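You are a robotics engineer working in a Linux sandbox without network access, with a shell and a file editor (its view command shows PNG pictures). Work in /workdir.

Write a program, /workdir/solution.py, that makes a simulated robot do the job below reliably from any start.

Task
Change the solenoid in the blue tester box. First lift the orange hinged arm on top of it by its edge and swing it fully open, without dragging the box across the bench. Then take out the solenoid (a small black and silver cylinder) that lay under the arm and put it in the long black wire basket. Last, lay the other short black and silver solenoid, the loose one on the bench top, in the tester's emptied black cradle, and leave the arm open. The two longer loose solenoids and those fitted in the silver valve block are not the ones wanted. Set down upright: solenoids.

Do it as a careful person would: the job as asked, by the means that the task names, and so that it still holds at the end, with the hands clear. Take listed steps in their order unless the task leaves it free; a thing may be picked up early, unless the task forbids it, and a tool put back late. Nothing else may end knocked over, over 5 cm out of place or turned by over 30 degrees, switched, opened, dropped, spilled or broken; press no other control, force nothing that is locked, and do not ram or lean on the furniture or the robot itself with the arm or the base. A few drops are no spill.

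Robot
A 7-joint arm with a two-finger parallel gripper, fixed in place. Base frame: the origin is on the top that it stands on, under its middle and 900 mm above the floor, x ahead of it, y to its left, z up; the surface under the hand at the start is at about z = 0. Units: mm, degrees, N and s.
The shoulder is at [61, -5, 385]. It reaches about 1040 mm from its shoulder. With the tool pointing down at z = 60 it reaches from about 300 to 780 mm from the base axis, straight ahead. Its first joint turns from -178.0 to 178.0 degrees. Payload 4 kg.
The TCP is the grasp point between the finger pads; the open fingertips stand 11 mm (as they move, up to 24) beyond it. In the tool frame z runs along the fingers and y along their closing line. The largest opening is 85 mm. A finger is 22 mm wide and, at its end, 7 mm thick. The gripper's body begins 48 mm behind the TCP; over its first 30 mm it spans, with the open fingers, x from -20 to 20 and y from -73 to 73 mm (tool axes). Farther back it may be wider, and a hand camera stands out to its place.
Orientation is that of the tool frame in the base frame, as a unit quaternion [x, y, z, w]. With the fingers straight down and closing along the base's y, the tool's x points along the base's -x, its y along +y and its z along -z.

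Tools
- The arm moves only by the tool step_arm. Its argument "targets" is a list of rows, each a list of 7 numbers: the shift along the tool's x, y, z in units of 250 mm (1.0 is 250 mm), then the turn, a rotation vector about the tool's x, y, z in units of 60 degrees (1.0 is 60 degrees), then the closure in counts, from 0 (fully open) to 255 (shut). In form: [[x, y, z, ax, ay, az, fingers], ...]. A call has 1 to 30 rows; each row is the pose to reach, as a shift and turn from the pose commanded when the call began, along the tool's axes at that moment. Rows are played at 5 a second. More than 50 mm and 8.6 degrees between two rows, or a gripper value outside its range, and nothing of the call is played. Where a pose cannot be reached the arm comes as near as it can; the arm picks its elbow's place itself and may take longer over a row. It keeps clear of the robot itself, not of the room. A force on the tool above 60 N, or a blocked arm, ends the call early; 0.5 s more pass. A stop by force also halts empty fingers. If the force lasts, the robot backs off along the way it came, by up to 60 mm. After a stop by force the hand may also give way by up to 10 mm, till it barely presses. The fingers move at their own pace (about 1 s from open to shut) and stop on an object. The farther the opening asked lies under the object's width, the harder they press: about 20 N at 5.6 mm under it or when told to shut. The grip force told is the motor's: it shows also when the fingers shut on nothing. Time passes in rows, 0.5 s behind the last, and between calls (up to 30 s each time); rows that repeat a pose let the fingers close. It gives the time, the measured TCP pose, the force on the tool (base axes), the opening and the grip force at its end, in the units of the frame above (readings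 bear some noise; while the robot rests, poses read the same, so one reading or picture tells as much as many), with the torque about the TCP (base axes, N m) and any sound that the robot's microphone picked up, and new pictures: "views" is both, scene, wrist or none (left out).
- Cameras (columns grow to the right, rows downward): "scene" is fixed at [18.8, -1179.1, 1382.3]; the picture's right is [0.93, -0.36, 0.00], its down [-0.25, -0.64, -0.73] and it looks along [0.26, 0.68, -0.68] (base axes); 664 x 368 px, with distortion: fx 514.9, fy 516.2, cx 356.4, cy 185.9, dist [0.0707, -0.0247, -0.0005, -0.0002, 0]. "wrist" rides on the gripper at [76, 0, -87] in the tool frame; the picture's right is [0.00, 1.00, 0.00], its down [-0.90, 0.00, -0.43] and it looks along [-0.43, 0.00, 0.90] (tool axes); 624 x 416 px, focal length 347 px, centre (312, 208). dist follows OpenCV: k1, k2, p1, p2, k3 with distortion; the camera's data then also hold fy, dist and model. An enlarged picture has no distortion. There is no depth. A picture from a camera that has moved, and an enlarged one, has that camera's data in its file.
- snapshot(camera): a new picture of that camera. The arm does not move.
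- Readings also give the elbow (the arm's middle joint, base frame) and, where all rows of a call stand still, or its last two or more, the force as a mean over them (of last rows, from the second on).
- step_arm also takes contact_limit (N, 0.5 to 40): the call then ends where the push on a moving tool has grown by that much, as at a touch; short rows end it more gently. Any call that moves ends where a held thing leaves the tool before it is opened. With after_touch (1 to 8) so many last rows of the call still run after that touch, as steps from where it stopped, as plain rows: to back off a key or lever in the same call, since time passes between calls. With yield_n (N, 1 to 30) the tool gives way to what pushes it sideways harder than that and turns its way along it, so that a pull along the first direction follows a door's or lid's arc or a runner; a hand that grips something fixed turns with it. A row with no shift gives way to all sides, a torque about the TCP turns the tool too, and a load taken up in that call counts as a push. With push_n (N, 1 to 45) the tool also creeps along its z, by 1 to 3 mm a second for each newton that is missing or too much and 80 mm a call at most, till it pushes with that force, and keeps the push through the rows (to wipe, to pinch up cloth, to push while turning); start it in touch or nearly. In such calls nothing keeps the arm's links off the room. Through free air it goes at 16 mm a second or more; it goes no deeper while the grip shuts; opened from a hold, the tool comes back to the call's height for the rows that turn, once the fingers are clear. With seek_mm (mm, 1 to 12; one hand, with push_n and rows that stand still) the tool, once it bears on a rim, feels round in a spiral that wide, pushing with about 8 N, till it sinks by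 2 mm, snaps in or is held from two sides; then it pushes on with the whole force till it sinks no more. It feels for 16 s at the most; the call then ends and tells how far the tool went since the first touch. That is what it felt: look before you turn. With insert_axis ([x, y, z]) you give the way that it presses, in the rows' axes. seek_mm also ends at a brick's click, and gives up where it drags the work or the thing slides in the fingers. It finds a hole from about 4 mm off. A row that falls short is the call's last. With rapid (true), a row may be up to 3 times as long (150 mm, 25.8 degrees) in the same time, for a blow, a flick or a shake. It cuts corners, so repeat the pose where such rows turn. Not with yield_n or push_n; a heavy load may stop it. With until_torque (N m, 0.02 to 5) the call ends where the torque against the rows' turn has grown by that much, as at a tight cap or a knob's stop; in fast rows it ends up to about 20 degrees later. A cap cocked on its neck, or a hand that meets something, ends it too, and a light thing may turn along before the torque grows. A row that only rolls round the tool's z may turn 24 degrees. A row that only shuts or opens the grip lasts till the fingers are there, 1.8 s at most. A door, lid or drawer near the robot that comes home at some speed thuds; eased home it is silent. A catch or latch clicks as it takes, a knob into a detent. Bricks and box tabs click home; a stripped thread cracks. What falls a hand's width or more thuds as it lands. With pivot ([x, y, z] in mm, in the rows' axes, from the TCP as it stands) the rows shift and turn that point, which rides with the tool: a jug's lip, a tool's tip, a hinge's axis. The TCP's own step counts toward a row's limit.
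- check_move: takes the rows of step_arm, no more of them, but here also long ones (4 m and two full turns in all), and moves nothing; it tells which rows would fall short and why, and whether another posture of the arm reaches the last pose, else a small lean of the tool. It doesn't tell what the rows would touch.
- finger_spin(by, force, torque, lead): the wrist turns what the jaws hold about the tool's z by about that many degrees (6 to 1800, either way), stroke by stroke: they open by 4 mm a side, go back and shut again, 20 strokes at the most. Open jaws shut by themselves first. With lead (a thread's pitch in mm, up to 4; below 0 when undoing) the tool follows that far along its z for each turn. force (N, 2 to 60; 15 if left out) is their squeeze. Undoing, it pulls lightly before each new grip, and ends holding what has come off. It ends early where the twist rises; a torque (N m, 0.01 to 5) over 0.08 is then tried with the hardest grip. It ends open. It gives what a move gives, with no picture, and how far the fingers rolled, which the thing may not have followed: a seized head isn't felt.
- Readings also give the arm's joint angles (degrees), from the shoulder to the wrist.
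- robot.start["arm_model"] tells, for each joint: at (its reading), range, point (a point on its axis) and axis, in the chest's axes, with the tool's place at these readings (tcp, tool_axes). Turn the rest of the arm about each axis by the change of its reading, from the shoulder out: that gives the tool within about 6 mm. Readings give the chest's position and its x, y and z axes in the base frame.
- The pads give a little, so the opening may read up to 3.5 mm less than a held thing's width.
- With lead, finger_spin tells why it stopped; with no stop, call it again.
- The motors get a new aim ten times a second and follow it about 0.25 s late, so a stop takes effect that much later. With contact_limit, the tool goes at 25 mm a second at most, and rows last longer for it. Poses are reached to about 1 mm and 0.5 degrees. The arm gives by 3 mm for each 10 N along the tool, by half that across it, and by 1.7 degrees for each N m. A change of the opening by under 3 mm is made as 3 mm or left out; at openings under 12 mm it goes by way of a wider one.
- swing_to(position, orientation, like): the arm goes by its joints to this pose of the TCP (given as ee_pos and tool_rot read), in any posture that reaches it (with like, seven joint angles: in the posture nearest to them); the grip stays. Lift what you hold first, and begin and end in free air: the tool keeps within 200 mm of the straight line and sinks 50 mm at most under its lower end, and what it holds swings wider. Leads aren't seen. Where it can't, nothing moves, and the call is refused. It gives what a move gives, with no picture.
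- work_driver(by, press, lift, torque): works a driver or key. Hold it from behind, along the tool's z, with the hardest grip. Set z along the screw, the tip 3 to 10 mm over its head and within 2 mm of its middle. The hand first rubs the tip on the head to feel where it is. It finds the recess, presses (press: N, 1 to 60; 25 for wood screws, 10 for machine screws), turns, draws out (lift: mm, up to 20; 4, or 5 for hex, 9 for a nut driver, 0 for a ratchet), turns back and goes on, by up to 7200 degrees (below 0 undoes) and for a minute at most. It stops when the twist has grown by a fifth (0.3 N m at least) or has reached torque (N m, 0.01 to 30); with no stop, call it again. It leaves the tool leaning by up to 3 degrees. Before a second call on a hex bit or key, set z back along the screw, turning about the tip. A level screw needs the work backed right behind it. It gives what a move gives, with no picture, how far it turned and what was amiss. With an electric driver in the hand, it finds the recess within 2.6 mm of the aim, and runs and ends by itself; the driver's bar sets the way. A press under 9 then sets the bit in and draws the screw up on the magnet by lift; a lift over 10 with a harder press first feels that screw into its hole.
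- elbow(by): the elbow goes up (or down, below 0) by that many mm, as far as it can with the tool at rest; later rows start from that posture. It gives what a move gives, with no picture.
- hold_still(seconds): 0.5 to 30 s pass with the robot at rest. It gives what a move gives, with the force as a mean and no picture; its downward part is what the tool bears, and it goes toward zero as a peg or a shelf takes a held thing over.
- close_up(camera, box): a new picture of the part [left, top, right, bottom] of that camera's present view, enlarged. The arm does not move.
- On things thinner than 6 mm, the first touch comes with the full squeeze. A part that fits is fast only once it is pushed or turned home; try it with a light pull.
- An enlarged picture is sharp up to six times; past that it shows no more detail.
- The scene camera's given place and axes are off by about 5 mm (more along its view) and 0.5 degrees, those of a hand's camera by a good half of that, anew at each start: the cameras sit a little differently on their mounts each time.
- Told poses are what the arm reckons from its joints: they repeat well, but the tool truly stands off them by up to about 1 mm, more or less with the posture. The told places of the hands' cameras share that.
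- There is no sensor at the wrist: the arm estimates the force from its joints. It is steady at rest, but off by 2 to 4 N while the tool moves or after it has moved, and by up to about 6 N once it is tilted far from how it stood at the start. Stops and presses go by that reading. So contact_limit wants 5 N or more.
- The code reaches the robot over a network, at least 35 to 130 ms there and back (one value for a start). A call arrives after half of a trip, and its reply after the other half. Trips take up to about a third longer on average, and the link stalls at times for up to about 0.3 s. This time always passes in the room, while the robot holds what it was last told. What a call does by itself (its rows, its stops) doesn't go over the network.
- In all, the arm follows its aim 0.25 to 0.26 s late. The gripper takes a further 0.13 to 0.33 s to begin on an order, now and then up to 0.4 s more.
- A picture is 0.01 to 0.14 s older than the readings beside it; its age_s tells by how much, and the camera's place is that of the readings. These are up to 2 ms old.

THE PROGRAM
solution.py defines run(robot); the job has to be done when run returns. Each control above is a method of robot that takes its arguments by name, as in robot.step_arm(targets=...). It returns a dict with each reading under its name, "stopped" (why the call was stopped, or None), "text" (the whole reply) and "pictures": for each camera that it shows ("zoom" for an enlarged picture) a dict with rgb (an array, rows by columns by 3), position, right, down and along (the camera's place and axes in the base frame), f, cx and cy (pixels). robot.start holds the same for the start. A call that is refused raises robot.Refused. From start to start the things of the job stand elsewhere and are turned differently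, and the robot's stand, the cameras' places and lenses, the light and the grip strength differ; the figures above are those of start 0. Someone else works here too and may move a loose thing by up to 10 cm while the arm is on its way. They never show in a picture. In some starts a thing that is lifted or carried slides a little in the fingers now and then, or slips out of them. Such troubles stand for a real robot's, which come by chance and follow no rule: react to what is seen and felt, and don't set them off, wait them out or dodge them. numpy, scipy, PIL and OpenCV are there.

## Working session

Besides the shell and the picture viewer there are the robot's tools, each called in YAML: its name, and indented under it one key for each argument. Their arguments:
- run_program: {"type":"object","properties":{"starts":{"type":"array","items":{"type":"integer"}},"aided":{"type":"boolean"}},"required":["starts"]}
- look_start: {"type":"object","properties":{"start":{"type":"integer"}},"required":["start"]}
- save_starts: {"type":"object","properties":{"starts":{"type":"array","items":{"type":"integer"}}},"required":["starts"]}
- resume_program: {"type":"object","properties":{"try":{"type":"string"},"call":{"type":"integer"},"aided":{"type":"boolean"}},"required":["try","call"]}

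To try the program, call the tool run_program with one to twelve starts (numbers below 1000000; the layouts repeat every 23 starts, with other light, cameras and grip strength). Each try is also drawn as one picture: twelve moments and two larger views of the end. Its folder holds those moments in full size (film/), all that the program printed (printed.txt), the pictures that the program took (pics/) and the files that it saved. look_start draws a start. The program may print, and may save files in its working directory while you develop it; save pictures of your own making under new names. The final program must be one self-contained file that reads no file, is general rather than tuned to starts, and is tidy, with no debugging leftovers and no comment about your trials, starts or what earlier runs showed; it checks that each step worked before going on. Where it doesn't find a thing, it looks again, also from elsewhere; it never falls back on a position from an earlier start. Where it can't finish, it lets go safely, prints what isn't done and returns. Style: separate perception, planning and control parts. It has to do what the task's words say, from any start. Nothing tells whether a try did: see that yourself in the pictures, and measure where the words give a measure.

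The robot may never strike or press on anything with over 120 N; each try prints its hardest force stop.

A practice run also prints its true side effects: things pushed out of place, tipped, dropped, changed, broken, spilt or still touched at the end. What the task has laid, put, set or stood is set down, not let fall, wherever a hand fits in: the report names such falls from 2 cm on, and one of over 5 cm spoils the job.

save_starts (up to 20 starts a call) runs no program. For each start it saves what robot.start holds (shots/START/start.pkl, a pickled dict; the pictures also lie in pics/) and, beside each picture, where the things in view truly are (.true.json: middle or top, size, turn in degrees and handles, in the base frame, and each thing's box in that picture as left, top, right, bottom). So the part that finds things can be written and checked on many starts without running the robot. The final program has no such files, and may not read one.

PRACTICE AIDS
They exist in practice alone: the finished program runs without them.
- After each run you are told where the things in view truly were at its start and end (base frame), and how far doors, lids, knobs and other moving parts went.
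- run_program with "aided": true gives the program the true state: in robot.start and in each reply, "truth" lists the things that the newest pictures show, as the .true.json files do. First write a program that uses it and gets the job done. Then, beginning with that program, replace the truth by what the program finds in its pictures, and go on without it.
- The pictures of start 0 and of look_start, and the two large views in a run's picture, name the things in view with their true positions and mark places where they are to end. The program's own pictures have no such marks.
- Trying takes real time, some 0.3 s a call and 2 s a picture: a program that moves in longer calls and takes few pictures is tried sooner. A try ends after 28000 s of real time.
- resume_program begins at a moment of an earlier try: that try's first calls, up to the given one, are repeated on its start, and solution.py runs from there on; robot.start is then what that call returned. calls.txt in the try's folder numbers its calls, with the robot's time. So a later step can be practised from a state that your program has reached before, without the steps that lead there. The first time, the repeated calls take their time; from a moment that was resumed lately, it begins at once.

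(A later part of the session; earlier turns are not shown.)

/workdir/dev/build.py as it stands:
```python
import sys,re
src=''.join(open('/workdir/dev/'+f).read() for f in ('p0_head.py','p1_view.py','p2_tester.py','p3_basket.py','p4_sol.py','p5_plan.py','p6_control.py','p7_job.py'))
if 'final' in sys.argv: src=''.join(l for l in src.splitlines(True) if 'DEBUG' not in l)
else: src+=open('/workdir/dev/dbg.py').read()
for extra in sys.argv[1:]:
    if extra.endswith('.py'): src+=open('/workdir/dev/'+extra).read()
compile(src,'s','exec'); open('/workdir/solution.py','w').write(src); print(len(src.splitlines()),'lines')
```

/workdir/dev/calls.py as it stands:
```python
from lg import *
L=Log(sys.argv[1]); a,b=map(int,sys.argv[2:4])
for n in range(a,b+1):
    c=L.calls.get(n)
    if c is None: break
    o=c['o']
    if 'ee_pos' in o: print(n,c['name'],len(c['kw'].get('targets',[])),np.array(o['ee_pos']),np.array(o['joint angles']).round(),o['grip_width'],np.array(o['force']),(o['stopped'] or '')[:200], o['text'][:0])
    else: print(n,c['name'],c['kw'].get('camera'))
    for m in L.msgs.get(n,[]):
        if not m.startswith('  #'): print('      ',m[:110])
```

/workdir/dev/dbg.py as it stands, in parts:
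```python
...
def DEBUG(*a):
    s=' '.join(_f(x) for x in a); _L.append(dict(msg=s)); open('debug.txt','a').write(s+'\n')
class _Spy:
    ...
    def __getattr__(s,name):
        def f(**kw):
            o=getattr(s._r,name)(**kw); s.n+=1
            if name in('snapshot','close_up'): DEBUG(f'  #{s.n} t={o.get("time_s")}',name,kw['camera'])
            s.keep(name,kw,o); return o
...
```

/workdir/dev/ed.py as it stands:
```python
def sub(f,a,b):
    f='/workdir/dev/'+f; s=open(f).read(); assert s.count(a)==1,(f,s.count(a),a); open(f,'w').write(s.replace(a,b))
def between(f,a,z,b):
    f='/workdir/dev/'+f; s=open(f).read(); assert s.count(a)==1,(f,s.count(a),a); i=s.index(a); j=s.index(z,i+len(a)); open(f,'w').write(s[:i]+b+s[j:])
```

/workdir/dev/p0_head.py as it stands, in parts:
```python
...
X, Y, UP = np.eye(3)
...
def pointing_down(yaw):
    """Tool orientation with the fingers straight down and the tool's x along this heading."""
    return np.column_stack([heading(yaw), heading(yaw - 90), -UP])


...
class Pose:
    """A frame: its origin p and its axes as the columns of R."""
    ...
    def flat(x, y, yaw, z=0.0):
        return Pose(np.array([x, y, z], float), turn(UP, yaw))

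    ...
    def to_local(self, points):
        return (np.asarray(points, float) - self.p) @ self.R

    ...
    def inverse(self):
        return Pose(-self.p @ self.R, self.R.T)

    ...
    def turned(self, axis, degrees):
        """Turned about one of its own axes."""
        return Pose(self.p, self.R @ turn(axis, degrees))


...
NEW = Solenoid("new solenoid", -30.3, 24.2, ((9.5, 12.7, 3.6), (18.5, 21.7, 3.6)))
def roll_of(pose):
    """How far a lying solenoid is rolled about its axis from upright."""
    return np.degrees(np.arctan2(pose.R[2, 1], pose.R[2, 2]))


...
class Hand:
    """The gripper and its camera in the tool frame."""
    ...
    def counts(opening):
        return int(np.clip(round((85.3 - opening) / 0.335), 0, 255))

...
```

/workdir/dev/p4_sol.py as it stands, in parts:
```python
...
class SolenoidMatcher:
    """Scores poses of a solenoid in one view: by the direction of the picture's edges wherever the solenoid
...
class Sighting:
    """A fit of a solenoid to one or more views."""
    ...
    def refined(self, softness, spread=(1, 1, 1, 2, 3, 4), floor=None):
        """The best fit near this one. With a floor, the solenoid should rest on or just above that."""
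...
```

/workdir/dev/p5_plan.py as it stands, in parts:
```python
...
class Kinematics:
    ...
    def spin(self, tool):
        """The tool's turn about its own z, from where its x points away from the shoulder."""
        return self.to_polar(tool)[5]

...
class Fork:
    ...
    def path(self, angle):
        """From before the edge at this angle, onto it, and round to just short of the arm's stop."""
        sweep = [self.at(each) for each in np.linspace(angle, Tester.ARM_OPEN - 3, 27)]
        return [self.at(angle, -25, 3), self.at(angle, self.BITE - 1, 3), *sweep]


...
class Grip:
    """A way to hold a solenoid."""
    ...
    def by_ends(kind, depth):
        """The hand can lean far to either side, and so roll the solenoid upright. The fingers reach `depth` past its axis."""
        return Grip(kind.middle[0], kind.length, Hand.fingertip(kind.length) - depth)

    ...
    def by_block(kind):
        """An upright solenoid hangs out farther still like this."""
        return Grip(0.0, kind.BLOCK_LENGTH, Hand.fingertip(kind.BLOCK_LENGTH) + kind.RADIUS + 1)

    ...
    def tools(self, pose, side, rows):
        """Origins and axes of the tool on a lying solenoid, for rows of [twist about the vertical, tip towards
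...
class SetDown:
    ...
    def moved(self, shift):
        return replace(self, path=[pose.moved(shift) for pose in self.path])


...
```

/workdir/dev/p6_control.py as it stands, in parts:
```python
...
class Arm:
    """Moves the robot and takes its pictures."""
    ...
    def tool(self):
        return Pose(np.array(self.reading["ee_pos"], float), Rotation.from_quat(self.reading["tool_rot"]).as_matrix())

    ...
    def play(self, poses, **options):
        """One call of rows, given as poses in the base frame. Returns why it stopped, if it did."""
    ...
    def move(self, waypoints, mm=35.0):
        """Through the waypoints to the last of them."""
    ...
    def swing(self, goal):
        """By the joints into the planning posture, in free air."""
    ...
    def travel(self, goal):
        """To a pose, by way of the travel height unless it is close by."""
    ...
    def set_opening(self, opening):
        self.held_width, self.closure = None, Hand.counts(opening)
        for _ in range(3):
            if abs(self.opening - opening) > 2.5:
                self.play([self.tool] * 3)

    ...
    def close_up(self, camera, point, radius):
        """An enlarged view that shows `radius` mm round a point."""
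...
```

run_program:
  starts: [97,101,104,107,112,113,114,98]

```text
start 97: the program ran to its end; ended at 165 s after 88 calls; force stops 0; side effects: none; picture: runs/019_start97/film.png
truly, at the start (base frame, mm): probe arm middle [455.0, 215.0, 115.0], turned to 0.1 degrees (shut -9.0, open 106.0); spare solenoid middle [444.0, 192.0, 94.0], turned -45.0 degrees; mesh basket top [875.0, 51.0, 5.0], turned -42.0 degrees; lock-up solenoid middle [350.0, -166.0, 16.0], turned -55.0 degrees; tester cradle top [438.0, 198.0, 79.0], turned -45.0 degrees; solenoid tester middle [438.0, 198.0, 60.0], turned -45.0 degrees; solenoid tester plug middle [617.0, 434.0, 200.0], turned -45.0 degrees; tester on key middle [410.0, 113.0, 35.0], slid to -0.0 (shut 0.0, open 2.0); test key middle [438.0, 84.0, 35.0], slid to -0.0 (shut 0.0, open 2.0); ultrasonic bath plug middle [419.0, 632.0, 270.0], turned -45.0 degrees; bath lid middle [205.0, 502.0, 205.0], turned -45.0 degrees; solenoid tester cord middle [558.0, 370.0, 38.0]
truly, at the end (base frame, mm): probe arm middle [494.0, 254.0, 152.0], turned to 106.0 degrees (shut -9.0, open 106.0); spare solenoid middle [790.0, 110.0, 19.0], turned -45.0 degrees; mesh basket top [875.0, 51.0, 5.0], turned -42.0 degrees; lock-up solenoid middle [439.0, 199.0, 95.0], turned -45.0 degrees; tester cradle top [438.0, 198.0, 79.0], turned -45.0 degrees; solenoid tester middle [438.0, 198.0, 60.0], turned -45.0 degrees; tester on key middle [410.0, 113.0, 35.0], slid to -0.0 (shut 0.0, open 2.0); test key middle [438.0, 84.0, 35.0], slid to -0.0 (shut 0.0, open 2.0); solenoid tester plug middle [617.0, 434.0, 200.0], turned -45.0 degrees; solenoid tester cord middle [558.0, 370.0, 38.0]; servo cover middle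 [269.0, 57.0, 6.0], turned -45.0 degrees; steel parts dish middle [368.0, -28.0, 21.0], turned -45.0 degrees; bath heat key middle [209.0, 365.0, 45.0], slid to -0.0 (shut 0.0, open 2.0); funnel middle [170.0, 156.0, 63.0], turned -45.0 degrees; bath lid middle [205.0, 502.0, 205.0], turned -45.0 degrees; ultrasonic bath plug middle [419.0, 632.0, 270.0], turned -45.0 degrees
truly, parts that move: probe arm turns from -9 (shut) to 106 (open) degrees: 0.1 at the start, 0.1 to 106 on the way, 106 at the end; tester on key slides from 0 (shut) to 2 (open) mm: -0 at the start, -0 to -0 on the way, -0 at the end; test key slides from 0 (shut) to 2 (open) mm: -0 at the start, -0 to -0 on the way, -0 at the end; bath heat key slides from 0 (shut) to 2 (open) mm: -0 at the start, -0 to -0 on the way, -0 at the end
Done: the old solenoid is in the basket, the new one in the cradle, and the orange arm is open.

start 101: the program ran to its end; ended at 157 s after 83 calls; force stops 0; side effects: none; picture: runs/019_start101/film.png
truly, at the start (base frame, mm): probe arm middle [562.0, 109.0, 115.0], turned to 0.1 degrees (shut -9.0, open 106.0); spare solenoid middle [550.0, 86.0, 94.0], turned -45.0 degrees; lock-up solenoid middle [503.0, -326.0, 16.0], turned -50.0 degrees; tester cradle top [544.0, 92.0, 79.0], turned -45.0 degrees; solenoid tester middle [544.0, 92.0, 60.0], turned -45.0 degrees; tester on key middle [516.0, 7.0, 35.0], slid to -0.0 (shut 0.0, open 2.0); test key middle [544.0, -22.0, 35.0], slid to -0.0 (shut 0.0, open 2.0); steel parts dish middle [474.0, -134.0, 21.0], turned -45.0 degrees; servo cover middle [375.0, -49.0, 6.0], turned -45.0 degrees; funnel middle [276.0, 49.0, 63.0], turned -45.0 degrees
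truly, at the end (base frame, mm): probe arm middle [600.0, 147.0, 152.0], turned to 106.0 degrees (shut -9.0, open 106.0); spare solenoid middle [847.0, -87.0, 19.0], turned -33.0 degrees; lock-up solenoid middle [544.0, 93.0, 95.0], turned -45.0 degrees; tester cradle top [544.0, 92.0, 79.0], turned -45.0 degrees; solenoid tester middle [544.0, 92.0, 60.0], turned -45.0 degrees; tester on key middle [516.0, 7.0, 35.0], slid to -0.0 (shut 0.0, open 2.0); test key middle [544.0, -22.0, 35.0], slid to -0.0 (shut 0.0, open 2.0); solenoid tester plug middle [723.0, 327.0, 200.0], turned -45.0 degrees; solenoid tester cord middle [664.0, 264.0, 38.0]; servo cover middle [375.0, -49.0, 6.0], turned -45.0 degrees; steel parts dish middle [474.0, -134.0, 21.0], turned -45.0 degrees; bath heat key middle [316.0, 259.0, 45.0], slid to -0.0 (shut 0.0, open 2.0); funnel middle [276.0, 49.0, 63.0], turned -45.0 degrees; bath lid middle [311.0, 396.0, 205.0], turned -45.0 degrees
truly, parts that move: probe arm turns from -9 (shut) to 106 (open) degrees: 0.1 at the start, 0.1 to 106 on the way, 106 at the end; tester on key slides from 0 (shut) to 2 (open) mm: -0 at the start, -0 to -0 on the way, -0 at the end; test key slides from 0 (shut) to 2 (open) mm: -0 at the start, -0 to -0 on the way, -0 at the end; pliers handle turns from 0 (shut) to 24 (open) degrees: -0 at the start, -0 to -0 on the way, -0 at the end; bath heat key slides from 0 (shut) to 2 (open) mm: -0 at the start, -0 to -0 on the way, -0 at the end
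Done: the old solenoid is in the basket, the new one in the cradle, and the orange arm is open.

start 104: the program ran to its end; ended at 175 s after 95 calls; force stops 0; side effects: none; picture: runs/019_start104/film.png
truly, at the start (base frame, mm): probe arm middle [526.0, 74.0, 115.0], turned to 0.1 degrees (shut -9.0, open 106.0); spare solenoid middle [515.0, 51.0, 94.0], turned -45.0 degrees; lock-up solenoid middle [218.0, -186.0, 16.0], turned -138.0 degrees; tester cradle top [509.0, 57.0, 79.0], turned -45.0 degrees; solenoid tester middle [509.0, 57.0, 60.0], turned -45.0 degrees; steel parts dish middle [438.0, -170.0, 21.0], turned -45.0 degrees; test key middle [509.0, -57.0, 35.0], slid to -0.0 (shut 0.0, open 2.0); tester on key middle [480.0, -29.0, 35.0], slid to -0.0 (shut 0.0, open 2.0)
truly, at the end (base frame, mm): probe arm middle [564.0, 112.0, 152.0], turned to 106.0 degrees (shut -9.0, open 106.0); spare solenoid middle [772.0, -95.0, 19.0], turned -57.0 degrees; lock-up solenoid middle [511.0, 58.0, 95.0], turned 135.0 degrees; tester cradle top [509.0, 57.0, 79.0], turned -45.0 degrees; solenoid tester middle [509.0, 57.0, 60.0], turned -45.0 degrees; tester on key middle [480.0, -29.0, 35.0], slid to -0.0 (shut 0.0, open 2.0); test key middle [509.0, -57.0, 35.0], slid to -0.0 (shut 0.0, open 2.0); solenoid tester cord middle [628.0, 229.0, 38.0]; servo cover middle [339.0, -85.0, 6.0], turned -45.0 degrees; steel parts dish middle [438.0, -170.0, 21.0], turned -45.0 degrees; bath heat key middle [280.0, 224.0, 45.0], slid to -0.0 (shut 0.0, open 2.0); funnel middle [240.0, 14.0, 63.0], turned -45.0 degrees; bath lid middle [276.0, 361.0, 205.0], turned -45.0 degrees; bath start key middle [252.0, 252.0, 45.0], slid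 to -0.0 (shut 0.0, open 2.0); ultrasonic bath plug middle [490.0, 490.0, 270.0], turned -45.0 degrees
truly, parts that move: probe arm turns from -9 (shut) to 106 (open) degrees: 0.1 at the start, 0.1 to 106 on the way, 106 at the end; test key slides from 0 (shut) to 2 (open) mm: -0 at the start, -0 to -0 on the way, -0 at the end; tester on key slides from 0 (shut) to 2 (open) mm: -0 at the start, -0 to -0 on the way, -0 at the end; bath heat key slides from 0 (shut) to 2 (open) mm: -0 at the start, -0 to -0 on the way, -0 at the end; bath start key slides from 0 (shut) to 2 (open) mm: -0 at the start, -0 to -0 on the way, -0 at the end
Trying again: the new solenoid is no longer where it was.
Done: the old solenoid is in the basket, the new one in the cradle, and the orange arm is open.

start 107: the program ran to its end; ended at 160 s after 83 calls; force stops 0; side effects: none; picture: runs/019_start107/film.png
truly, at the start (base frame, mm): probe arm middle [526.0, 74.0, 115.0], turned to 0.1 degrees (shut -9.0, open 106.0); spare solenoid middle [515.0, 51.0, 94.0], turned -45.0 degrees; lock-up solenoid middle [148.0, -318.0, 16.0], turned 2.0 degrees; tester cradle top [509.0, 57.0, 79.0], turned -45.0 degrees; solenoid tester middle [509.0, 57.0, 60.0], turned -45.0 degrees; tester on key middle [480.0, -29.0, 35.0], slid to -0.0 (shut 0.0, open 2.0); test key middle [509.0, -57.0, 35.0], slid to -0.0 (shut 0.0, open 2.0); solenoid tester plug middle [688.0, 292.0, 200.0], turned -45.0 degrees; servo cover middle [339.0, -85.0, 6.0], turned -45.0 degrees; steel parts dish middle [438.0, -170.0, 21.0], turned -45.0 degrees; funnel middle [240.0, 14.0, 63.0], turned -45.0 degrees
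truly, at the end (base frame, mm): probe arm middle [564.0, 112.0, 152.0], turned to 106.0 degrees (shut -9.0, open 106.0); spare solenoid middle [805.0, -40.0, 16.0], turned -59.0 degrees; lock-up solenoid middle [509.0, 57.0, 95.0], turned -45.0 degrees; tester cradle top [509.0, 57.0, 79.0], turned -45.0 degrees; solenoid tester middle [509.0, 57.0, 60.0], turned -45.0 degrees; tester on key middle [480.0, -29.0, 35.0], slid to -0.0 (shut 0.0, open 2.0); test key middle [509.0, -57.0, 35.0], slid to -0.0 (shut 0.0, open 2.0); solenoid tester plug middle [688.0, 292.0, 200.0], turned -45.0 degrees; solenoid tester cord middle [628.0, 229.0, 38.0]; servo cover middle [339.0, -85.0, 6.0], turned -45.0 degrees; steel parts dish middle [438.0, -170.0, 21.0], turned -45.0 degrees; bath heat key middle [280.0, 224.0, 45.0], slid to -0.0 (shut 0.0, open 2.0); funnel middle [240.0, 14.0, 63.0], turned -45.0 degrees; bath lid middle [276.0, 361.0, 205.0], turned -45.0 degrees; bath start key middle [252.0, 252.0, 45.0], slid to -0.0 (shut 0.0, open 2.0); ultrasonic bath plug middle [490.0, 490.0, 270.0], turned -45.0 degrees
truly, parts that move: probe arm turns from -9 (shut) to 106 (open) degrees: 0.1 at the start, 0.1 to 106 on the way, 106 at the end; tester on key slides from 0 (shut) to 2 (open) mm: -0 at the start, -0 to -0 on the way, -0 at the end; test key slides from 0 (shut) to 2 (open) mm: -0 at the start, -0 to -0 on the way, -0 at the end; bath heat key slides from 0 (shut) to 2 (open) mm: -0 at the start, -0 to -0 on the way, -0 at the end; bath start key slides from 0 (shut) to 2 (open) mm: -0 at the start, -0 to -0 on the way, -0 at the end
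Not done: set the old solenoid down upright (it fell into the basket, out of the hand's reach).

start 112: the program ran to its end; ended at 237 s after 124 calls; force stops 0; side effects: none; picture: runs/019_start112/film.png
truly, at the start (base frame, mm): probe arm middle [526.0, 74.0, 115.0], turned to 0.1 degrees (shut -9.0, open 106.0); spare solenoid middle [515.0, 51.0, 94.0], turned -45.0 degrees; lock-up solenoid middle [480.0, -382.0, 16.0], turned -89.0 degrees; tester cradle top [509.0, 57.0, 79.0], turned -45.0 degrees; solenoid tester middle [509.0, 57.0, 60.0], turned -45.0 degrees; steel parts dish middle [438.0, -170.0, 21.0], turned -45.0 degrees; servo cover middle [339.0, -85.0, 6.0], turned -45.0 degrees
truly, at the end (base frame, mm): probe arm middle [564.0, 112.0, 152.0], turned to 106.0 degrees (shut -9.0, open 106.0); spare solenoid middle [749.0, -98.0, 19.0], turned -55.0 degrees; lock-up solenoid middle [508.0, 58.0, 95.0], turned 134.0 degrees; tester cradle top [509.0, 57.0, 79.0], turned -45.0 degrees; solenoid tester middle [509.0, 57.0, 60.0], turned -45.0 degrees; tester on key middle [480.0, -29.0, 35.0], slid to -0.0 (shut 0.0, open 2.0); test key middle [509.0, -57.0, 35.0], slid to -0.0 (shut 0.0, open 2.0); solenoid tester plug middle [688.0, 292.0, 200.0], turned -45.0 degrees; solenoid tester cord middle [629.0, 228.0, 38.0]; servo cover middle [339.0, -85.0, 6.0], turned -45.0 degrees; steel parts dish middle [438.0, -170.0, 21.0], turned -45.0 degrees; bath heat key middle [280.0, 224.0, 45.0], slid to -0.0 (shut 0.0, open 2.0); funnel middle [240.0, 14.0, 63.0], turned -45.0 degrees; bath lid middle [276.0, 361.0, 205.0], turned -45.0 degrees; ultrasonic bath plug middle [490.0, 490.0, 270.0], turned -45.0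 degrees
truly, parts that move: probe arm turns from -9 (shut) to 106 (open) degrees: 0.1 at the start, 0.1 to 106 on the way, 106 at the end; tester on key slides from 0 (shut) to 2 (open) mm: -0 at the start, -0 to -0 on the way, -0 at the end; test key slides from 0 (shut) to 2 (open) mm: -0 at the start, -0 to -0 on the way, -0 at the end; pliers handle turns from 0 (shut) to 24 (open) degrees: -0 at the start, -0 to -0 on the way, -0 at the end; bath heat key slides from 0 (shut) to 2 (open) mm: -0 at the start, -0 to -0 on the way, -0 at the end
Trying again: the new solenoid is no longer where it was.
Done: the old solenoid is in the basket, the new one in the cradle, and the orange arm is open.

start 113: the program ran to its end; ended at 434 s after 251 calls; force stops 0; side effects: none; picture: runs/019_start113/film.png
truly, at the start (base frame, mm): probe arm middle [562.0, 39.0, 115.0], turned to 0.1 degrees (shut -9.0, open 106.0); spare solenoid middle [550.0, 15.0, 94.0], turned -45.0 degrees; mesh basket top [870.0, -45.0, 5.0], turned 137.0 degrees; lock-up solenoid middle [376.0, -497.0, 16.0], turned -130.0 degrees; tester cradle top [544.0, 21.0, 79.0], turned -45.0 degrees; solenoid tester middle [544.0, 21.0, 60.0], turned -45.0 degrees; tester on key middle [516.0, -64.0, 35.0], slid to -0.0 (shut 0.0, open 2.0); test key middle [544.0, -92.0, 35.0], slid to -0.0 (shut 0.0, open 2.0)
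truly, at the end (base frame, mm): probe arm middle [600.0, 77.0, 152.0], turned to 106.0 degrees (shut -9.0, open 106.0); spare solenoid middle [788.0, 0.0, 20.0], turned -43.0 degrees; lock-up solenoid middle [544.0, 22.0, 95.0], turned 136.0 degrees; tester cradle top [544.0, 21.0, 79.0], turned -45.0 degrees; solenoid tester middle [544.0, 21.0, 60.0], turned -45.0 degrees; tester on key middle [516.0, -64.0, 35.0], slid to -0.0 (shut 0.0, open 2.0); test key middle [544.0, -92.0, 35.0], slid to -0.0 (shut 0.0, open 2.0); solenoid tester plug middle [723.0, 257.0, 200.0], turned -45.0 degrees; solenoid tester cord middle [664.0, 193.0, 38.0]; servo cover middle [375.0, -120.0, 6.0], turned -45.0 degrees; steel parts dish middle [474.0, -205.0, 21.0], turned -45.0 degrees; bath heat key middle [315.0, 188.0, 45.0], slid to -0.0 (shut 0.0, open 2.0); funnel middle [276.0, -21.0, 63.0], turned -45.0 degrees; bath lid middle [311.0, 325.0, 205.0], turned -45.0 degrees; mesh basket middle [870.0, -45.0, 72.0], turned 137.0 degrees; ultrasonic bath plug middle [525.0, 455.0, 270.0], turned -45.0 degrees
truly, parts that move: probe arm turns from -9 (shut) to 106 (open) degrees: 0.1 at the start, 0.1 to 106 on the way, 106 at the end; tester on key slides from 0 (shut) to 2 (open) mm: -0 at the start, -0 to -0 on the way, -0 at the end; test key slides from 0 (shut) to 2 (open) mm: -0 at the start, -0 to -0 on the way, -0 at the end; bath heat key slides from 0 (shut) to 2 (open) mm: -0 at the start, -0 to -0 on the way, -0 at the end; pliers handle turns from 0 (shut) to 24 (open) degrees: -0 at the start, -0 to -0 on the way, -0 at the end
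Trying again: the orange arm is no longer where it was.
Trying again: the orange arm is no longer where it was.
Trying again: the orange arm is no longer where it was.
Trying again: the orange arm is no longer where it was.
Trying again: the orange arm is no longer where it was.
Trying again: the orange arm is no longer where it was.
Trying again: the orange arm is no longer where it was.
Done: the old solenoid is in the basket, the new one in the cradle, and the orange arm is open.

start 114: the program ran to its end; ended at 158 s after 81 calls; force stops 0; side effects: none; picture: runs/019_start114/film.png
truly, at the start (base frame, mm): probe arm middle [370.0, 474.0, 115.0], turned to 0.1 degrees (shut -9.0, open 106.0); spare solenoid middle [378.0, 450.0, 94.0], turned 0.0 degrees; mesh basket top [779.0, 474.0, 5.0], turned -171.0 degrees; lock-up solenoid middle [367.0, 100.0, 16.0], turned -127.0 degrees; tester cradle top [370.0, 450.0, 79.0], turned 0.0 degrees; solenoid tester middle [370.0, 450.0, 60.0], turned 0.0 degrees; steel parts dish middle [480.0, 240.0, 21.0], turned 0.0 degrees; test key middle [450.0, 369.0, 35.0], slid to -0.0 (shut 0.0, open 2.0); tester on key middle [410.0, 369.0, 35.0], slid to -0.0 (shut 0.0, open 2.0); servo cover middle [350.0, 230.0, 6.0], turned 0.0 degrees
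truly, at the end (base frame, mm): probe arm middle [370.0, 528.0, 152.0], turned to 106.0 degrees (shut -9.0, open 106.0); spare solenoid middle [723.0, 454.0, 19.0], turned 8.0 degrees; mesh basket top [779.0, 474.0, 5.0], turned -171.0 degrees; lock-up solenoid middle [371.0, 449.0, 95.0], turned 0.0 degrees; tester cradle top [370.0, 450.0, 79.0], turned 0.0 degrees; solenoid tester middle [370.0, 450.0, 60.0], turned 0.0 degrees; tester on key middle [410.0, 369.0, 35.0], slid to -0.0 (shut 0.0, open 2.0); test key middle [450.0, 369.0, 35.0], slid to -0.0 (shut 0.0, open 2.0); solenoid tester plug middle [330.0, 743.0, 200.0], turned 0.0 degrees; solenoid tester cord middle [333.0, 656.0, 38.0]; servo cover middle [350.0, 230.0, 6.0], turned 0.0 degrees; steel parts dish middle [480.0, 240.0, 21.0], turned 0.0 degrees; bath heat key middle [90.0, 406.0, 45.0], slid to -0.0 (shut 0.0, open 2.0); funnel middle [210.0, 230.0, 63.0], turned 0.0 degrees; bath lid middle [-10.0, 500.0, 205.0], turned 0.0 degrees; ultrasonic bath plug middle [50.0, 743.0, 270.0], turned 0.0 degrees
truly, parts that move: probe arm turns from -9 (shut) to 106 (open) degrees: 0.1 at the start, 0.1 to 106 on the way, 106 at the end; test key slides from 0 (shut) to 2 (open) mm: -0 at the start, -0 to -0 on the way, -0 at the end; tester on key slides from 0 (shut) to 2 (open) mm: -0 at the start, -0 to -0 on the way, -0 at the end; bath start key slides from 0 (shut) to 2 (open) mm: -0 at the start, -0 to -0 on the way, -0 at the end; pliers handle turns from 0 (shut) to 24 (open) degrees: -0 at the start, -0 to -0 on the way, -0 at the end; bath heat key slides from 0 (shut) to 2 (open) mm: -0 at the start, -0 to -0 on the way, -0 at the end
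Done: the old solenoid is in the basket, the new one in the cradle, and the orange arm is open.

start 98: the program ran to its end; ended at 292 s after 143 calls; force stops 0; side effects: none; picture: runs/019_start98/film.png
truly, at the start (base frame, mm): probe arm middle [562.0, 39.0, 115.0], turned to 0.1 degrees (shut -9.0, open 106.0); spare solenoid middle [550.0, 15.0, 94.0], turned -45.0 degrees; mesh basket top [916.0, -198.0, 5.0], turned -75.0 degrees; lock-up solenoid middle [321.0, -246.0, 16.0], turned -54.0 degrees; tester cradle top [544.0, 21.0, 79.0], turned -45.0 degrees; solenoid tester middle [544.0, 21.0, 60.0], turned -45.0 degrees; tester on key middle [516.0, -64.0, 35.0], slid to -0.0 (shut 0.0, open 2.0); test key middle [544.0, -92.0, 35.0], slid to -0.0 (shut 0.0, open 2.0); steel parts dish middle [474.0, -205.0, 21.0], turned -45.0 degrees; servo cover middle [375.0, -120.0, 6.0], turned -45.0 degrees; funnel middle [276.0, -21.0, 63.0], turned -45.0 degrees
truly, at the end (base frame, mm): probe arm middle [600.0, 77.0, 152.0], turned to 106.0 degrees (shut -9.0, open 106.0); spare solenoid middle [915.0, -103.0, 19.0], turned -77.0 degrees; lock-up solenoid middle [546.0, 21.0, 95.0], turned -44.0 degrees; tester cradle top [544.0, 21.0, 79.0], turned -45.0 degrees; solenoid tester middle [544.0, 21.0, 60.0], turned -45.0 degrees; tester on key middle [516.0, -64.0, 35.0], slid to -0.0 (shut 0.0, open 2.0); test key middle [544.0, -92.0, 35.0], slid to -0.0 (shut 0.0, open 2.0); solenoid tester plug middle [723.0, 257.0, 200.0], turned -45.0 degrees; solenoid tester cord middle [664.0, 193.0, 38.0]; servo cover middle [375.0, -120.0, 6.0], turned -45.0 degrees; steel parts dish middle [474.0, -205.0, 21.0], turned -45.0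 degrees; bath heat key middle [315.0, 188.0, 45.0], slid to -0.0 (shut 0.0, open 2.0); funnel middle [276.0, -21.0, 63.0], turned -45.0 degrees; bath lid middle [311.0, 325.0, 205.0], turned -45.0 degrees
truly, parts that move: probe arm turns from -9 (shut) to 106 (open) degrees: 0.1 at the start, 0.1 to 106 on the way, 106 at the end; tester on key slides from 0 (shut) to 2 (open) mm: -0 at the start, -0 to -0 on the way, -0 at the end; test key slides from 0 (shut) to 2 (open) mm: -0 at the start, -0 to -0 on the way, -0 at the end; bath heat key slides from 0 (shut) to 2 (open) mm: -0 at the start, -0 to -0 on the way, -0 at the end
Trying again: the basket is no longer where it was.
Trying again: the basket is no longer where it was.
Trying again: the new solenoid is no longer where it was.
Done: the old solenoid is in the basket, the new one in the cradle, and the orange arm is open.
```

```bash
cd /workdir; grep -v '^  #' runs/019_start107/debug.txt | cut -c1-130 | sed -n 5,24p; echo; grep -v '^  #' runs/019_start113/debug.txt | cut -c1-130 | head -40; echo; grep -E 'basket|rim|set-down|#' runs/019_start98/debug.txt | cut -c1-130 | head -60
```

```text
refit [0.0 0.0] 0.00 0.76
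arm 108.0 0.88
basket fit [876.4 -101.2 0.0] 120.0 1.12 0.88
fit wrist old 35 [517.3 48.0 91.5] -44.9 0.47 0.41 51.5
kinds 40.7 51.7
set-down 51.3 [-99.5 2.9 -4.3 0.3 8.6] 13.6 14.8
set-down 51.3 [-87.7 -6.5 -2.9 -0.2 8.2] 10.4 11.4
confirm [517.9 47.6 90.6] -45.3 -1.03 0.12 53.7
  joint [518.0 47.8 90.6] -45.3 -2.09 0.61 50.9
grip 50.7 21.2
rim -2.50 0.91 2.00 0.53
in hand [0.5 0.8 -2.5] [-1.0 -1.4 -0.7] 50.7 rolled 1.78 50.8
   slid [0.5 0.1 -1.8]
basket short 0.69 10.4 [0.6 0.3 0.4]
fit wrist old 35 [810.1 -41.9 16.7] -59.7 1.51 84.0 39.0
grasp inf None None
fit scene new 24 [653.9 -379.2 20.0] 32.2 8.09 -159.7 11.5
fit scene new 24 [574.4 -592.4 19.8] 128.7 13.2 169.3 17.5
fit scene new 24 [149.4 -317.6 12.2] 2.05 0.66 0.61 57.2
kinds 43.1 57.3

tester [544.7 22.1] -44.2 [-0.6 2.7 -2.0 -0.2 -0.3 -0.1] 0.16
refit [-0.2 -0.2] -0.60 0.28
arm -4.00 0.93
arm beside 1.00 0.88
refit [-0.4 -0.8] -0.60 0.58
arm 81.0 0.75
arm beside 105.0 0.92
SETBACK the orange arm is no longer where it was
refit [-0.6 -0.6] -0.60 0.58
arm 82.0 0.72
arm beside 106.0 0.92
SETBACK the orange arm is no longer where it was
refit [-0.4 -0.4] -0.30 0.58
arm 82.0 0.73
arm beside 105.0 0.92
SETBACK the orange arm is no longer where it was
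refit [-0.4 -0.8] -0.30 0.57
arm 82.0 0.70
arm beside 106.0 0.92
SETBACK the orange arm is no longer where it was
refit [-0.6 -0.6] -0.60 0.57
arm 81.0 0.65
arm beside 106.0 0.91
SETBACK the orange arm is no longer where it was
refit [-0.4 -0.8] -0.60 0.56
arm 81.0 0.63
arm beside 105.0 0.91
SETBACK the orange arm is no longer where it was
refit [-0.4 -0.8] -0.30 0.57
arm 81.0 0.64
arm beside 105.0 0.93
SETBACK the orange arm is no longer where it was
refit [-0.2 -0.6] -0.60 0.56
arm 81.0 0.47
refit [-0.2 0.2] -0.30 0.48
arm 106.0 0.81
basket fit [868.1 -45.0 0.0] 137.2 0.92 0.62
fit wrist old 35 [551.6 13.9 91.6] -44.4 -0.16 -0.98 53.9
kinds 42.5 54.2
set-down 51.3 [-101.5 -10.9 -1.3 -1.0 -0.3] 7.24 8.14

  #1 t=None snapshot scene
  #3 t=None snapshot wrist
  #5 t=None close_up wrist
  #7 t=None close_up wrist
  #9 t=None close_up wrist
  #11 t=None snapshot wrist
  #14 t=None snapshot wrist
  #22 t=None snapshot wrist
  #23 t=None snapshot scene
  #26 t=None snapshot wrist
basket fit [916.3 -197.9 0.0] 105.2 1.16 0.71
  #30 t=None close_up wrist
set-down 51.3 [-87.1 20.4 -0.5 -0.1 27.1] 31.7 34.1
set-down 51.3 [-87.1 21.4 -0.4 -0.1 27.1] 28.8 31.2
set-down 51.3 [-88.0 22.1 -0.7 -0.3 26.5] 26.7 29.4
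set-down 10.0 [-93.5 26.6 -2.0 -0.1 24.9] 7.83 9.97
  #33 t=None close_up wrist
  #40 t=None snapshot wrist
rim -3.00 0.41 3.00 0.55
SETBACK the basket is no longer where it was
  #49 t=None snapshot wrist
basket fit [917.0 -200.3 0.0] -74.8 0.98 0.82
  #54 t=None close_up wrist
set-down 51.3 [-82.5 20.7 0.3 -0.1 27.8] 32.0 34.5
set-down 51.3 [-88.3 22.1 -0.3 -0.0 28.0] 29.5 31.8
set-down 51.3 [-89.2 22.9 -0.9 -0.2 26.9] 27.3 29.9
set-down 10.0 [-92.6 25.2 -0.6 -1.2 24.8] 7.11 10.1
  #57 t=None close_up wrist
  #64 t=None snapshot wrist
rim -2.50 0.42 1.50 0.51
SETBACK the basket is no longer where it was
  #72 t=None snapshot wrist
basket fit [917.0 -200.3 0.0] -74.8 0.98 0.80
  #77 t=None close_up wrist
set-down 51.3 [-82.5 20.7 0.3 -0.1 27.8] 32.0 34.5
set-down 51.3 [-88.3 22.1 -0.3 -0.0 28.0] 29.5 31.8
set-down 51.3 [-89.2 22.9 -0.9 -0.2 26.9] 27.3 29.9
set-down 10.0 [-92.6 25.2 -0.6 -1.2 24.8] 7.11 10.1
  #80 t=None close_up wrist
  #86 t=None snapshot wrist
rim -4.50 0.38 1.00 0.52
  #87 t=None close_up wrist
basket short 0.81 7.11 [1.4 -0.1 0.0]
  #97 t=None close_up wrist
  #99 t=None snapshot scene
  #100 t=None close_up scene
  #101 t=None close_up scene
  #104 t=None close_up wrist
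  #107 t=None close_up wrist
  #111 t=None close_up wrist
  #112 t=None snapshot wrist
  #113 t=None close_up wrist
  #115 t=None close_up wrist
  #119 t=None close_up wrist
  #129 t=None snapshot wrist
  #130 t=None close_up wrist
  #141 t=None close_up wrist
  #142 t=None snapshot wrist
```

```bash
cd /workdir; python dev/calls.py 019_start107 38 56; python dev/lg.py 2 0.9 019_start113:22,25 019_start98:40,86
```

```text
38 step_arm 15 [813.9 -13.4 189. ] [   3.   73.   35.   21.  -38.   83. -143.] 50.7 [ 0.6  0.  -1. ]  
39 step_arm 2 [815.  -12.2 190.3] [   2.   74.   35.   20.  -38.   83. -144.] 50.7 [ 0.2 -0.1 -1.8]  
40 snapshot wrist
       rim -2.50 0.91 2.00 0.53
41 close_up wrist
       in hand [0.5 0.8 -2.5] [-1.0 -1.4 -0.7] 50.7 rolled 1.78 50.8
          slid [0.5 0.1 -1.8]
42 step_arm 2 [814.2 -15.1 190.2] [   2.   73.   35.   21.  -38.   83. -144.] 50.7 [ 0.8  0.3 -0.2]  
43 step_arm 21 [823.5 -33.2  97.9] [   1.   81.   34.   21.  -38.   75. -142.] 50.7 [0.  0.7 0.7]  
44 step_arm 13 [823.7 -33.2  42.5] [   0.   86.   33.   18.  -38.   73. -142.] 50.7 [0.6 0.3 0.4]  
       basket short 0.69 10.4 [0.6 0.3 0.4]
45 step_arm 4 [823.8 -33.1  42.6] [   0.   86.   33.   18.  -38.   73. -142.] 65.1 [0.7 0.3 1.1]  
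46 step_arm 13 [813.9 -15.  190.3] [   2.   73.   33.   21.  -36.   83. -144.] 65.1 [ 0.1 -0.6  0.4]  
47 step_arm 4 [806.4 -14.9 249.8] [   1.   70.   33.   16.  -35.   90. -146.] 65.1 [1.  1.1 0. ]  
48 step_arm 4 [806.4 -14.8 249.8] [   1.   70.   33.   16.  -35.   90. -146.] 85.1 [1.  1.  0.1]  
49 step_arm 21 [834.9 -98.  293.9] [ -4.  59.  20.  35. -26.  68.   5.] 85.1 [0.1 0.1 1.4]  
50 step_arm 4 [ 838.4 -107.6  301.6] [ -6.  59.  18.  35. -23.  67.  22.] 85.1 [1.1 0.6 0.6]  
51 close_up wrist
       fit wrist old 35 [810.1 -41.9 16.7] -59.7 1.51 84.0 39.0
       grasp inf None None
52 step_arm 2 [ 838.3 -107.5  301.3] [ -6.  59.  18.  35. -23.  67.  22.] 85.1 [1.1 0.6 0.6]  
53 snapshot scene
54 close_up scene
       fit scene new 24 [653.9 -379.2 20.0] 32.2 8.09 -159.7 11.5
55 close_up scene
       fit scene new 24 [574.4 -592.4 19.8] 128.7 13.2 169.3 17.5
56 close_up scene
       fit scene new 24 [149.4 -317.6 12.2] 2.05 0.66 0.61 57.2
       kinds 43.1 57.3
```

View /workdir/m.png

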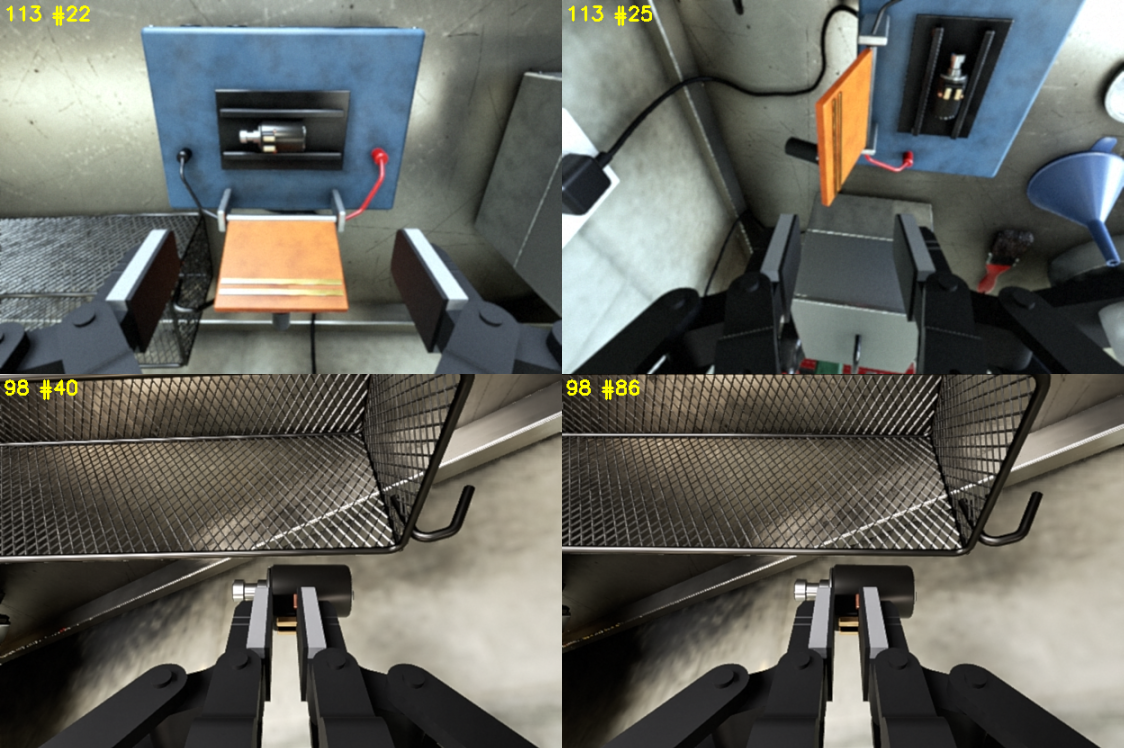

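```bash
cd /workdir/dev; cat > x_drop.py <<'E'


def _run(robot):
    arm = Arm(robot); K = arm.kinematics; rg = np.random.default_rng(SEED)
    arm.swing(Pose(np.array([400, -250, 330.]), pointing_down(-30)))
    def truth(o=None):
        return next(t for t in (o or arm.reading)['truth'] if t['name'] == 'lock-up solenoid')
    t = truth(robot.snapshot(camera='scene'))
    home = np.array(t['centre'], float) * [1, 1, 0] + UP * 12; yaw0 = t['yaw']
    def pose_of(t, roll):
        level = Pose.flat(*t['centre'][:2], t['yaw'], 12)
        side = np.sin(np.radians(roll)) * 3.6
        return level.moved(-level.R @ (NEW.middle + [0, -side, 0])).turned(X, roll)
    P = pose_of(t, 0); H = P
    sides = [s for s in (1, -1) if abs(K.spin(P * Grip.by_ends(NEW, 5).held(s, 0).inverse())) < 110]; side = sides[0]
    arm.travel((P * Grip.by_ends(NEW, 5).held(side, 0).inverse()).moved(UP * 60))
    robot.snapshot(camera='scene')
    def take(P, grip, lean):
        row = np.array([0, 0, lean, 0.]); tool = Pose(*(v[0] for v in grip.tools(P, side, row[None]))); held = tool.inverse() * P
        arm.set_opening(grip.opening + 6); arm.move([tool.moved(UP * 30), tool], 20); arm.grip(grip.width); return held
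    for name, gap, tech in PLAN:
        while abs(roll_of(P)) > 5:
            roll = roll_of(P); lean = float(np.clip(roll, -45, 45)); grip = Grip.by_ends(NEW, 5); held = take(P, grip, lean)
            rest = roll - lean - np.clip(roll - lean, -45, 45); G = H.turned(X, rest)
            arm.move([arm.tool.moved(UP * 12), (G * held.inverse()).moved(UP * 12), (G * held.inverse()).moved(UP * 0.5)], 15)
            arm.set_opening(grip.opening); arm.move([arm.tool.moved(UP * 30)]); t = truth(); P = pose_of(t, np.sign(rest) * t['tilt'])
        grip = Grip.by_ends(NEW, 5) if name == 'ends' else Grip.by_block(NEW)
        held = take(P, grip, rg.choice([-1, 1]) * rg.uniform(4, 14))
        G = H.turned(X, rg.normal(0, 1.5)).turned(Y, rg.normal(0, 1))
        arm.move([arm.tool.moved(UP * 20), (G * held.inverse()).moved(UP * 20)], 15); arm.move([(G * held.inverse()).moved(UP * gap)], 5)
        before = truth()
        if tech == 1:
            arm.held_width, arm.closure = None, Hand.counts(grip.width + 3); arm.play([arm.tool] * 6)
        arm.set_opening(grip.opening if tech < 2 else 85); arm.move([arm.tool.moved(UP * 30)]); arm.play([arm.tool] * 3); t = truth()
        lateral = H.to_local(t['centre'])[1] - H.to_local(before['centre'])[1]
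        DEBUG('DROP', name, gap, tech, 'foot', before['foot_top_z'][0], 'tilt', before['tilt'], '->', t['tilt'], 'lat', lateral)
        P = pose_of(t, -np.sign(lateral) * t['tilt'])
        if t['tilt'] > 5:
            seen = SolenoidMatcher(arm.close_up('wrist', P.p, 45), P.p)
            P = max((pose_of(t, s * t['tilt']) for s in (1, -1)), key=lambda Q: Sighting(NEW, Q, 0, (seen,)).refined(0.9, (3, 3, 3, 2, 2, 2)).score)
            robot.snapshot(camera='scene')
SEED = 1
PLAN = [(n, g, t) for _ in range(6) for n, g, t in (('ends', 4, 0), ('ends', 7, 0), ('ends', 10, 0), ('ends', 14, 0), ('ends', 7, 1), ('ends', 10, 1), ('ends', 14, 1), ('ends', 10, 2), ('block', 8, 0))]
E
python build.py x_drop.py
```

```text
2044 lines
```

run_program:
  starts: [101]
  aided: true

```text
start 101: the program did not end by itself; ended at 22444 s after 9040 calls; force stops 0; side effects: lockup solenoid tipped; lockup solenoid is still touched; picture: runs/020_start101/film.png
truly, at the start (base frame, mm): probe arm middle [562.0, 109.0, 115.0], turned to 0.1 degrees (shut -9.0, open 106.0); spare solenoid middle [550.0, 86.0, 94.0], turned -45.0 degrees; lock-up solenoid middle [503.0, -326.0, 16.0], turned -50.0 degrees; tester cradle top [544.0, 92.0, 79.0], turned -45.0 degrees; solenoid tester middle [544.0, 92.0, 60.0], turned -45.0 degrees; tester on key middle [516.0, 7.0, 35.0], slid to -0.0 (shut 0.0, open 2.0); test key middle [544.0, -22.0, 35.0], slid to -0.0 (shut 0.0, open 2.0); steel parts dish middle [474.0, -134.0, 21.0], turned -45.0 degrees; servo cover middle [375.0, -49.0, 6.0], turned -45.0 degrees; funnel middle [276.0, 49.0, 63.0], turned -45.0 degrees
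truly, at the end (base frame, mm): probe arm middle [562.0, 109.0, 115.0], turned to 0.1 degrees (shut -9.0, open 106.0); spare solenoid middle [550.0, 86.0, 94.0], turned -45.0 degrees; lock-up solenoid middle [485.0, -342.0, 11.0], turned -50.0 degrees; tester cradle top [544.0, 92.0, 79.0], turned -45.0 degrees; solenoid tester middle [544.0, 92.0, 60.0], turned -45.0 degrees; steel parts dish middle [474.0, -134.0, 21.0], turned -45.0 degrees; ring pliers middle [723.0, -448.0, 6.0], turned -45.0 degrees; valve body bolt middle [737.0, -311.0, 4.0], turned 176.0 degrees; valve body bolt middle [735.0, -299.0, 4.0], turned -156.0 degrees; valve body bolt middle [738.0, -279.0, 4.0], turned 178.0 degrees; valve body bolt middle [743.0, -264.0, 4.0], turned 175.0 degrees; pliers handle middle [747.0, -491.0, 6.0], turned to -0.0 degrees (shut 0.0, open 24.0); servo cover middle [375.0, -49.0, 6.0], turned -45.0 degrees; test key middle [544.0, -22.0, 35.0], slid to -0.0 (shut 0.0, open 2.0); tester on key middle [516.0, 7.0, 35.0], slid to -0.0 (shut 0.0, open 2.0)
truly, parts that move: probe arm turns from -9 (shut) to 106 (open) degrees: 0.1 at the start, 0.1 to 0.1 on the way, 0.1 at the end; tester on key slides from 0 (shut) to 2 (open) mm: -0 at the start, -0 to -0 on the way, -0 at the end; test key slides from 0 (shut) to 2 (open) mm: -0 at the start, -0 to -0 on the way, -0 at the end; pliers handle turns from 0 (shut) to 24 (open) degrees: -0 at the start, -0 to -0 on the way, -0 at the end
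```

```bash
cd /workdir; grep DROP runs/020_start101/debug.txt | sort -s -k2,2 -k4,4n -k3,3n | awk '{k=$2" gap"$3" T"$4; s[k]=s[k]"  "$6"/"$8">"$10} END{for(k in s) print k, s[k]}' | sort
```

```text
block gap8 T0   6.00/2>0  8.00/0>108
ends gap10 T0   9.00/0>0  8.00/2>0
ends gap10 T1   10.0/1>0  10.0/1>0
ends gap10 T2   10.0/1>0  9.00/1>0
ends gap14 T0   14.0/1>0  13.0/1>0
ends gap14 T1   12.0/3>0  13.0/1>0
ends gap4 T0   3.00/1>0  3.00/2>0
ends gap7 T0   6.00/1>0  5.00/2>0
ends gap7 T1   7.00/0>0  6.00/0>0
```

```bash
cd /workdir; du -sh runs/020_start101; df -h . | tail -1; ls runs/020_start101 | head; grep -v '^  #' runs/020_start101/debug.txt | grep -n -A24 'DROP block 8 0 foot 8' | cut -c1-110
cd dev; cat > /tmp/e.py <<'E'
import sys; sys.path.insert(0,'/workdir/dev')
from ed import *
sub('dbg.py','''            o=getattr(s._r,name)(**kw); s.n+=1
''','''            if s.n>900: raise SystemExit('call budget')
            o=getattr(s._r,name)(**kw); s.n+=1
''')
E
python /tmp/e.py; python build.py
```

```text
7.9M	runs/020_start101
/dev/vda        252G  3.7G   78G   5% /
calls.txt
debug.txt
film
film.png
pics
printed.txt
solution.py
92:DROP block 8 0 foot 8.00 tilt 0 -> 108 lat -30.1
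93-grip 54.1 22.9
94-   truth lock- [503.0 -327.0 17.0] -50.0 tilt 19 [-2.0 36.0]
95-   truth lock- [485.0 -341.0 11.0] -50.0 tilt 108 [-5.0 27.0]
96-grip 54.1 23.0
97-   truth lock- [502.0 -327.0 18.0] -50.0 tilt 19 [-1.0 37.0]
98-   truth lock- [484.0 -341.0 11.0] -50.0 tilt 108 [-5.0 27.0]
99-grip 54.1 22.1
100-   truth lock- [502.0 -326.0 16.0] -50.0 tilt 19 [-2.0 35.0]
101-   truth lock- [484.0 -341.0 11.0] -51.0 tilt 108 [-5.0 27.0]
102-grip 54.1 22.0
103-   truth lock- [502.0 -327.0 16.0] -51.0 tilt 19 [-2.0 35.0]
104-   truth lock- [486.0 -341.0 11.0] -50.0 tilt 108 [-5.0 27.0]
105-grip 54.1 22.4
106-   truth lock- [502.0 -328.0 16.0] -50.0 tilt 18 [-3.0 35.0]
107-   truth lock- [484.0 -342.0 11.0] -51.0 tilt 108 [-5.0 27.0]
108-grip 54.1 22.7
109-   truth lock- [502.0 -327.0 17.0] -50.0 tilt 18 [-1.0 36.0]
110-   truth lock- [485.0 -341.0 11.0] -50.0 tilt 108 [-5.0 27.0]
111-grip 54.1 22.2
112-   truth lock- [502.0 -327.0 16.0] -50.0 tilt 18 [-3.0 35.0]
113-   truth lock- [485.0 -341.0 11.0] -51.0 tilt 108 [-5.0 27.0]
114-   truth lock- [486.0 -343.0 11.0] -52.0 tilt 108 [-5.0 27.0]
115-grip 54.1 22.3
116-   truth lock- [502.0 -327.0 16.0] -50.0 tilt 19 [-3.0 35.0]
2002 lines
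```

```bash
cd /workdir/dev; cat > x_deep.py <<'E'


def _run(robot):
    arm = Arm.__new__(Arm); arm.robot, arm.reading, arm.held_width = robot, robot.start, None
    arm.closure = Hand.counts(51.3 - 10)
    def show(tag):
        for t in arm.reading.get('truth') or []:
            if t['name'] in ('spare solenoid', 'mesh basket'): DEBUG(tag, t['name'], t.get('centre') or t.get('top'), t['yaw'], t.get('tilt'), t.get('foot_top_z'))
        DEBUG(tag, arm.tool.p, arm.reading['force'], arm.reading['wrist_torque'], arm.opening)
    robot.snapshot(camera='wrist'); arm.play([arm.tool] * 2); show('before')
    for k in range(7):
        stopped = arm.play([arm.tool.moved(-2 * UP)], contact_limit=6); show(f'down{k}')
        if stopped: break
    robot.snapshot(camera='scene')
    arm.set_opening(65.3); show('open'); arm.move([arm.tool.moved(UP * 30)], 15); show('up')
E
python build.py x_deep.py
```

```text
2017 lines
```

resume_program:
  try: "019_start107"
  call: 44
  aided: true

```text
start 107: the program ran to its end; ended at 98 s after 7 calls; force stops 0; side effects: none; picture: runs/021_start107/film.png
truly, at the start (base frame, mm): probe arm middle [526.0, 74.0, 115.0], turned to 0.1 degrees (shut -9.0, open 106.0); spare solenoid middle [515.0, 51.0, 94.0], turned -45.0 degrees; lock-up solenoid middle [148.0, -318.0, 16.0], turned 2.0 degrees; tester cradle top [509.0, 57.0, 79.0], turned -45.0 degrees; solenoid tester middle [509.0, 57.0, 60.0], turned -45.0 degrees; tester on key middle [480.0, -29.0, 35.0], slid to -0.0 (shut 0.0, open 2.0); test key middle [509.0, -57.0, 35.0], slid to -0.0 (shut 0.0, open 2.0); solenoid tester plug middle [688.0, 292.0, 200.0], turned -45.0 degrees; servo cover middle [339.0, -85.0, 6.0], turned -45.0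 degrees; steel parts dish middle [438.0, -170.0, 21.0], turned -45.0 degrees; funnel middle [240.0, 14.0, 63.0], turned -45.0 degrees
truly, at the end (base frame, mm): probe arm middle [564.0, 112.0, 152.0], turned to 106.0 degrees (shut -9.0, open 106.0); spare solenoid middle [825.0, -32.0, 19.0], turned -61.0 degrees; lock-up solenoid middle [148.0, -318.0, 16.0], turned 2.0 degrees; tester cradle top [509.0, 57.0, 79.0], turned -45.0 degrees; solenoid tester middle [509.0, 57.0, 60.0], turned -45.0 degrees; mesh basket middle [875.0, -100.0, 72.0], turned 120.0 degrees; test key middle [509.0, -57.0, 35.0], slid to -0.0 (shut 0.0, open 2.0); solenoid tester cord middle [628.0, 229.0, 38.0]; valve body bolt middle [701.0, -346.0, 4.0], turned 176.0 degrees; tester on key middle [480.0, -29.0, 35.0], slid to -0.0 (shut 0.0, open 2.0); solenoid tester plug middle [688.0, 292.0, 200.0], turned -45.0 degrees; steel parts dish middle [438.0, -170.0, 21.0], turned -45.0 degrees
truly, parts that move: probe arm turns from -9 (shut) to 106 (open) degrees: 0.1 at the start, 0.1 to 106 on the way, 106 at the end; tester on key slides from 0 (shut) to 2 (open) mm: -0 at the start, -0 to -0 on the way, -0 at the end; test key slides from 0 (shut) to 2 (open) mm: -0 at the start, -0 to -0 on the way, -0 at the end; bath heat key slides from 0 (shut) to 2 (open) mm: -0 at the start, -0 to -0 on the way, -0 at the end; bath start key slides from 0 (shut) to 2 (open) mm: -0 at the start, -0 to -0 on the way, -0 at the end
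```

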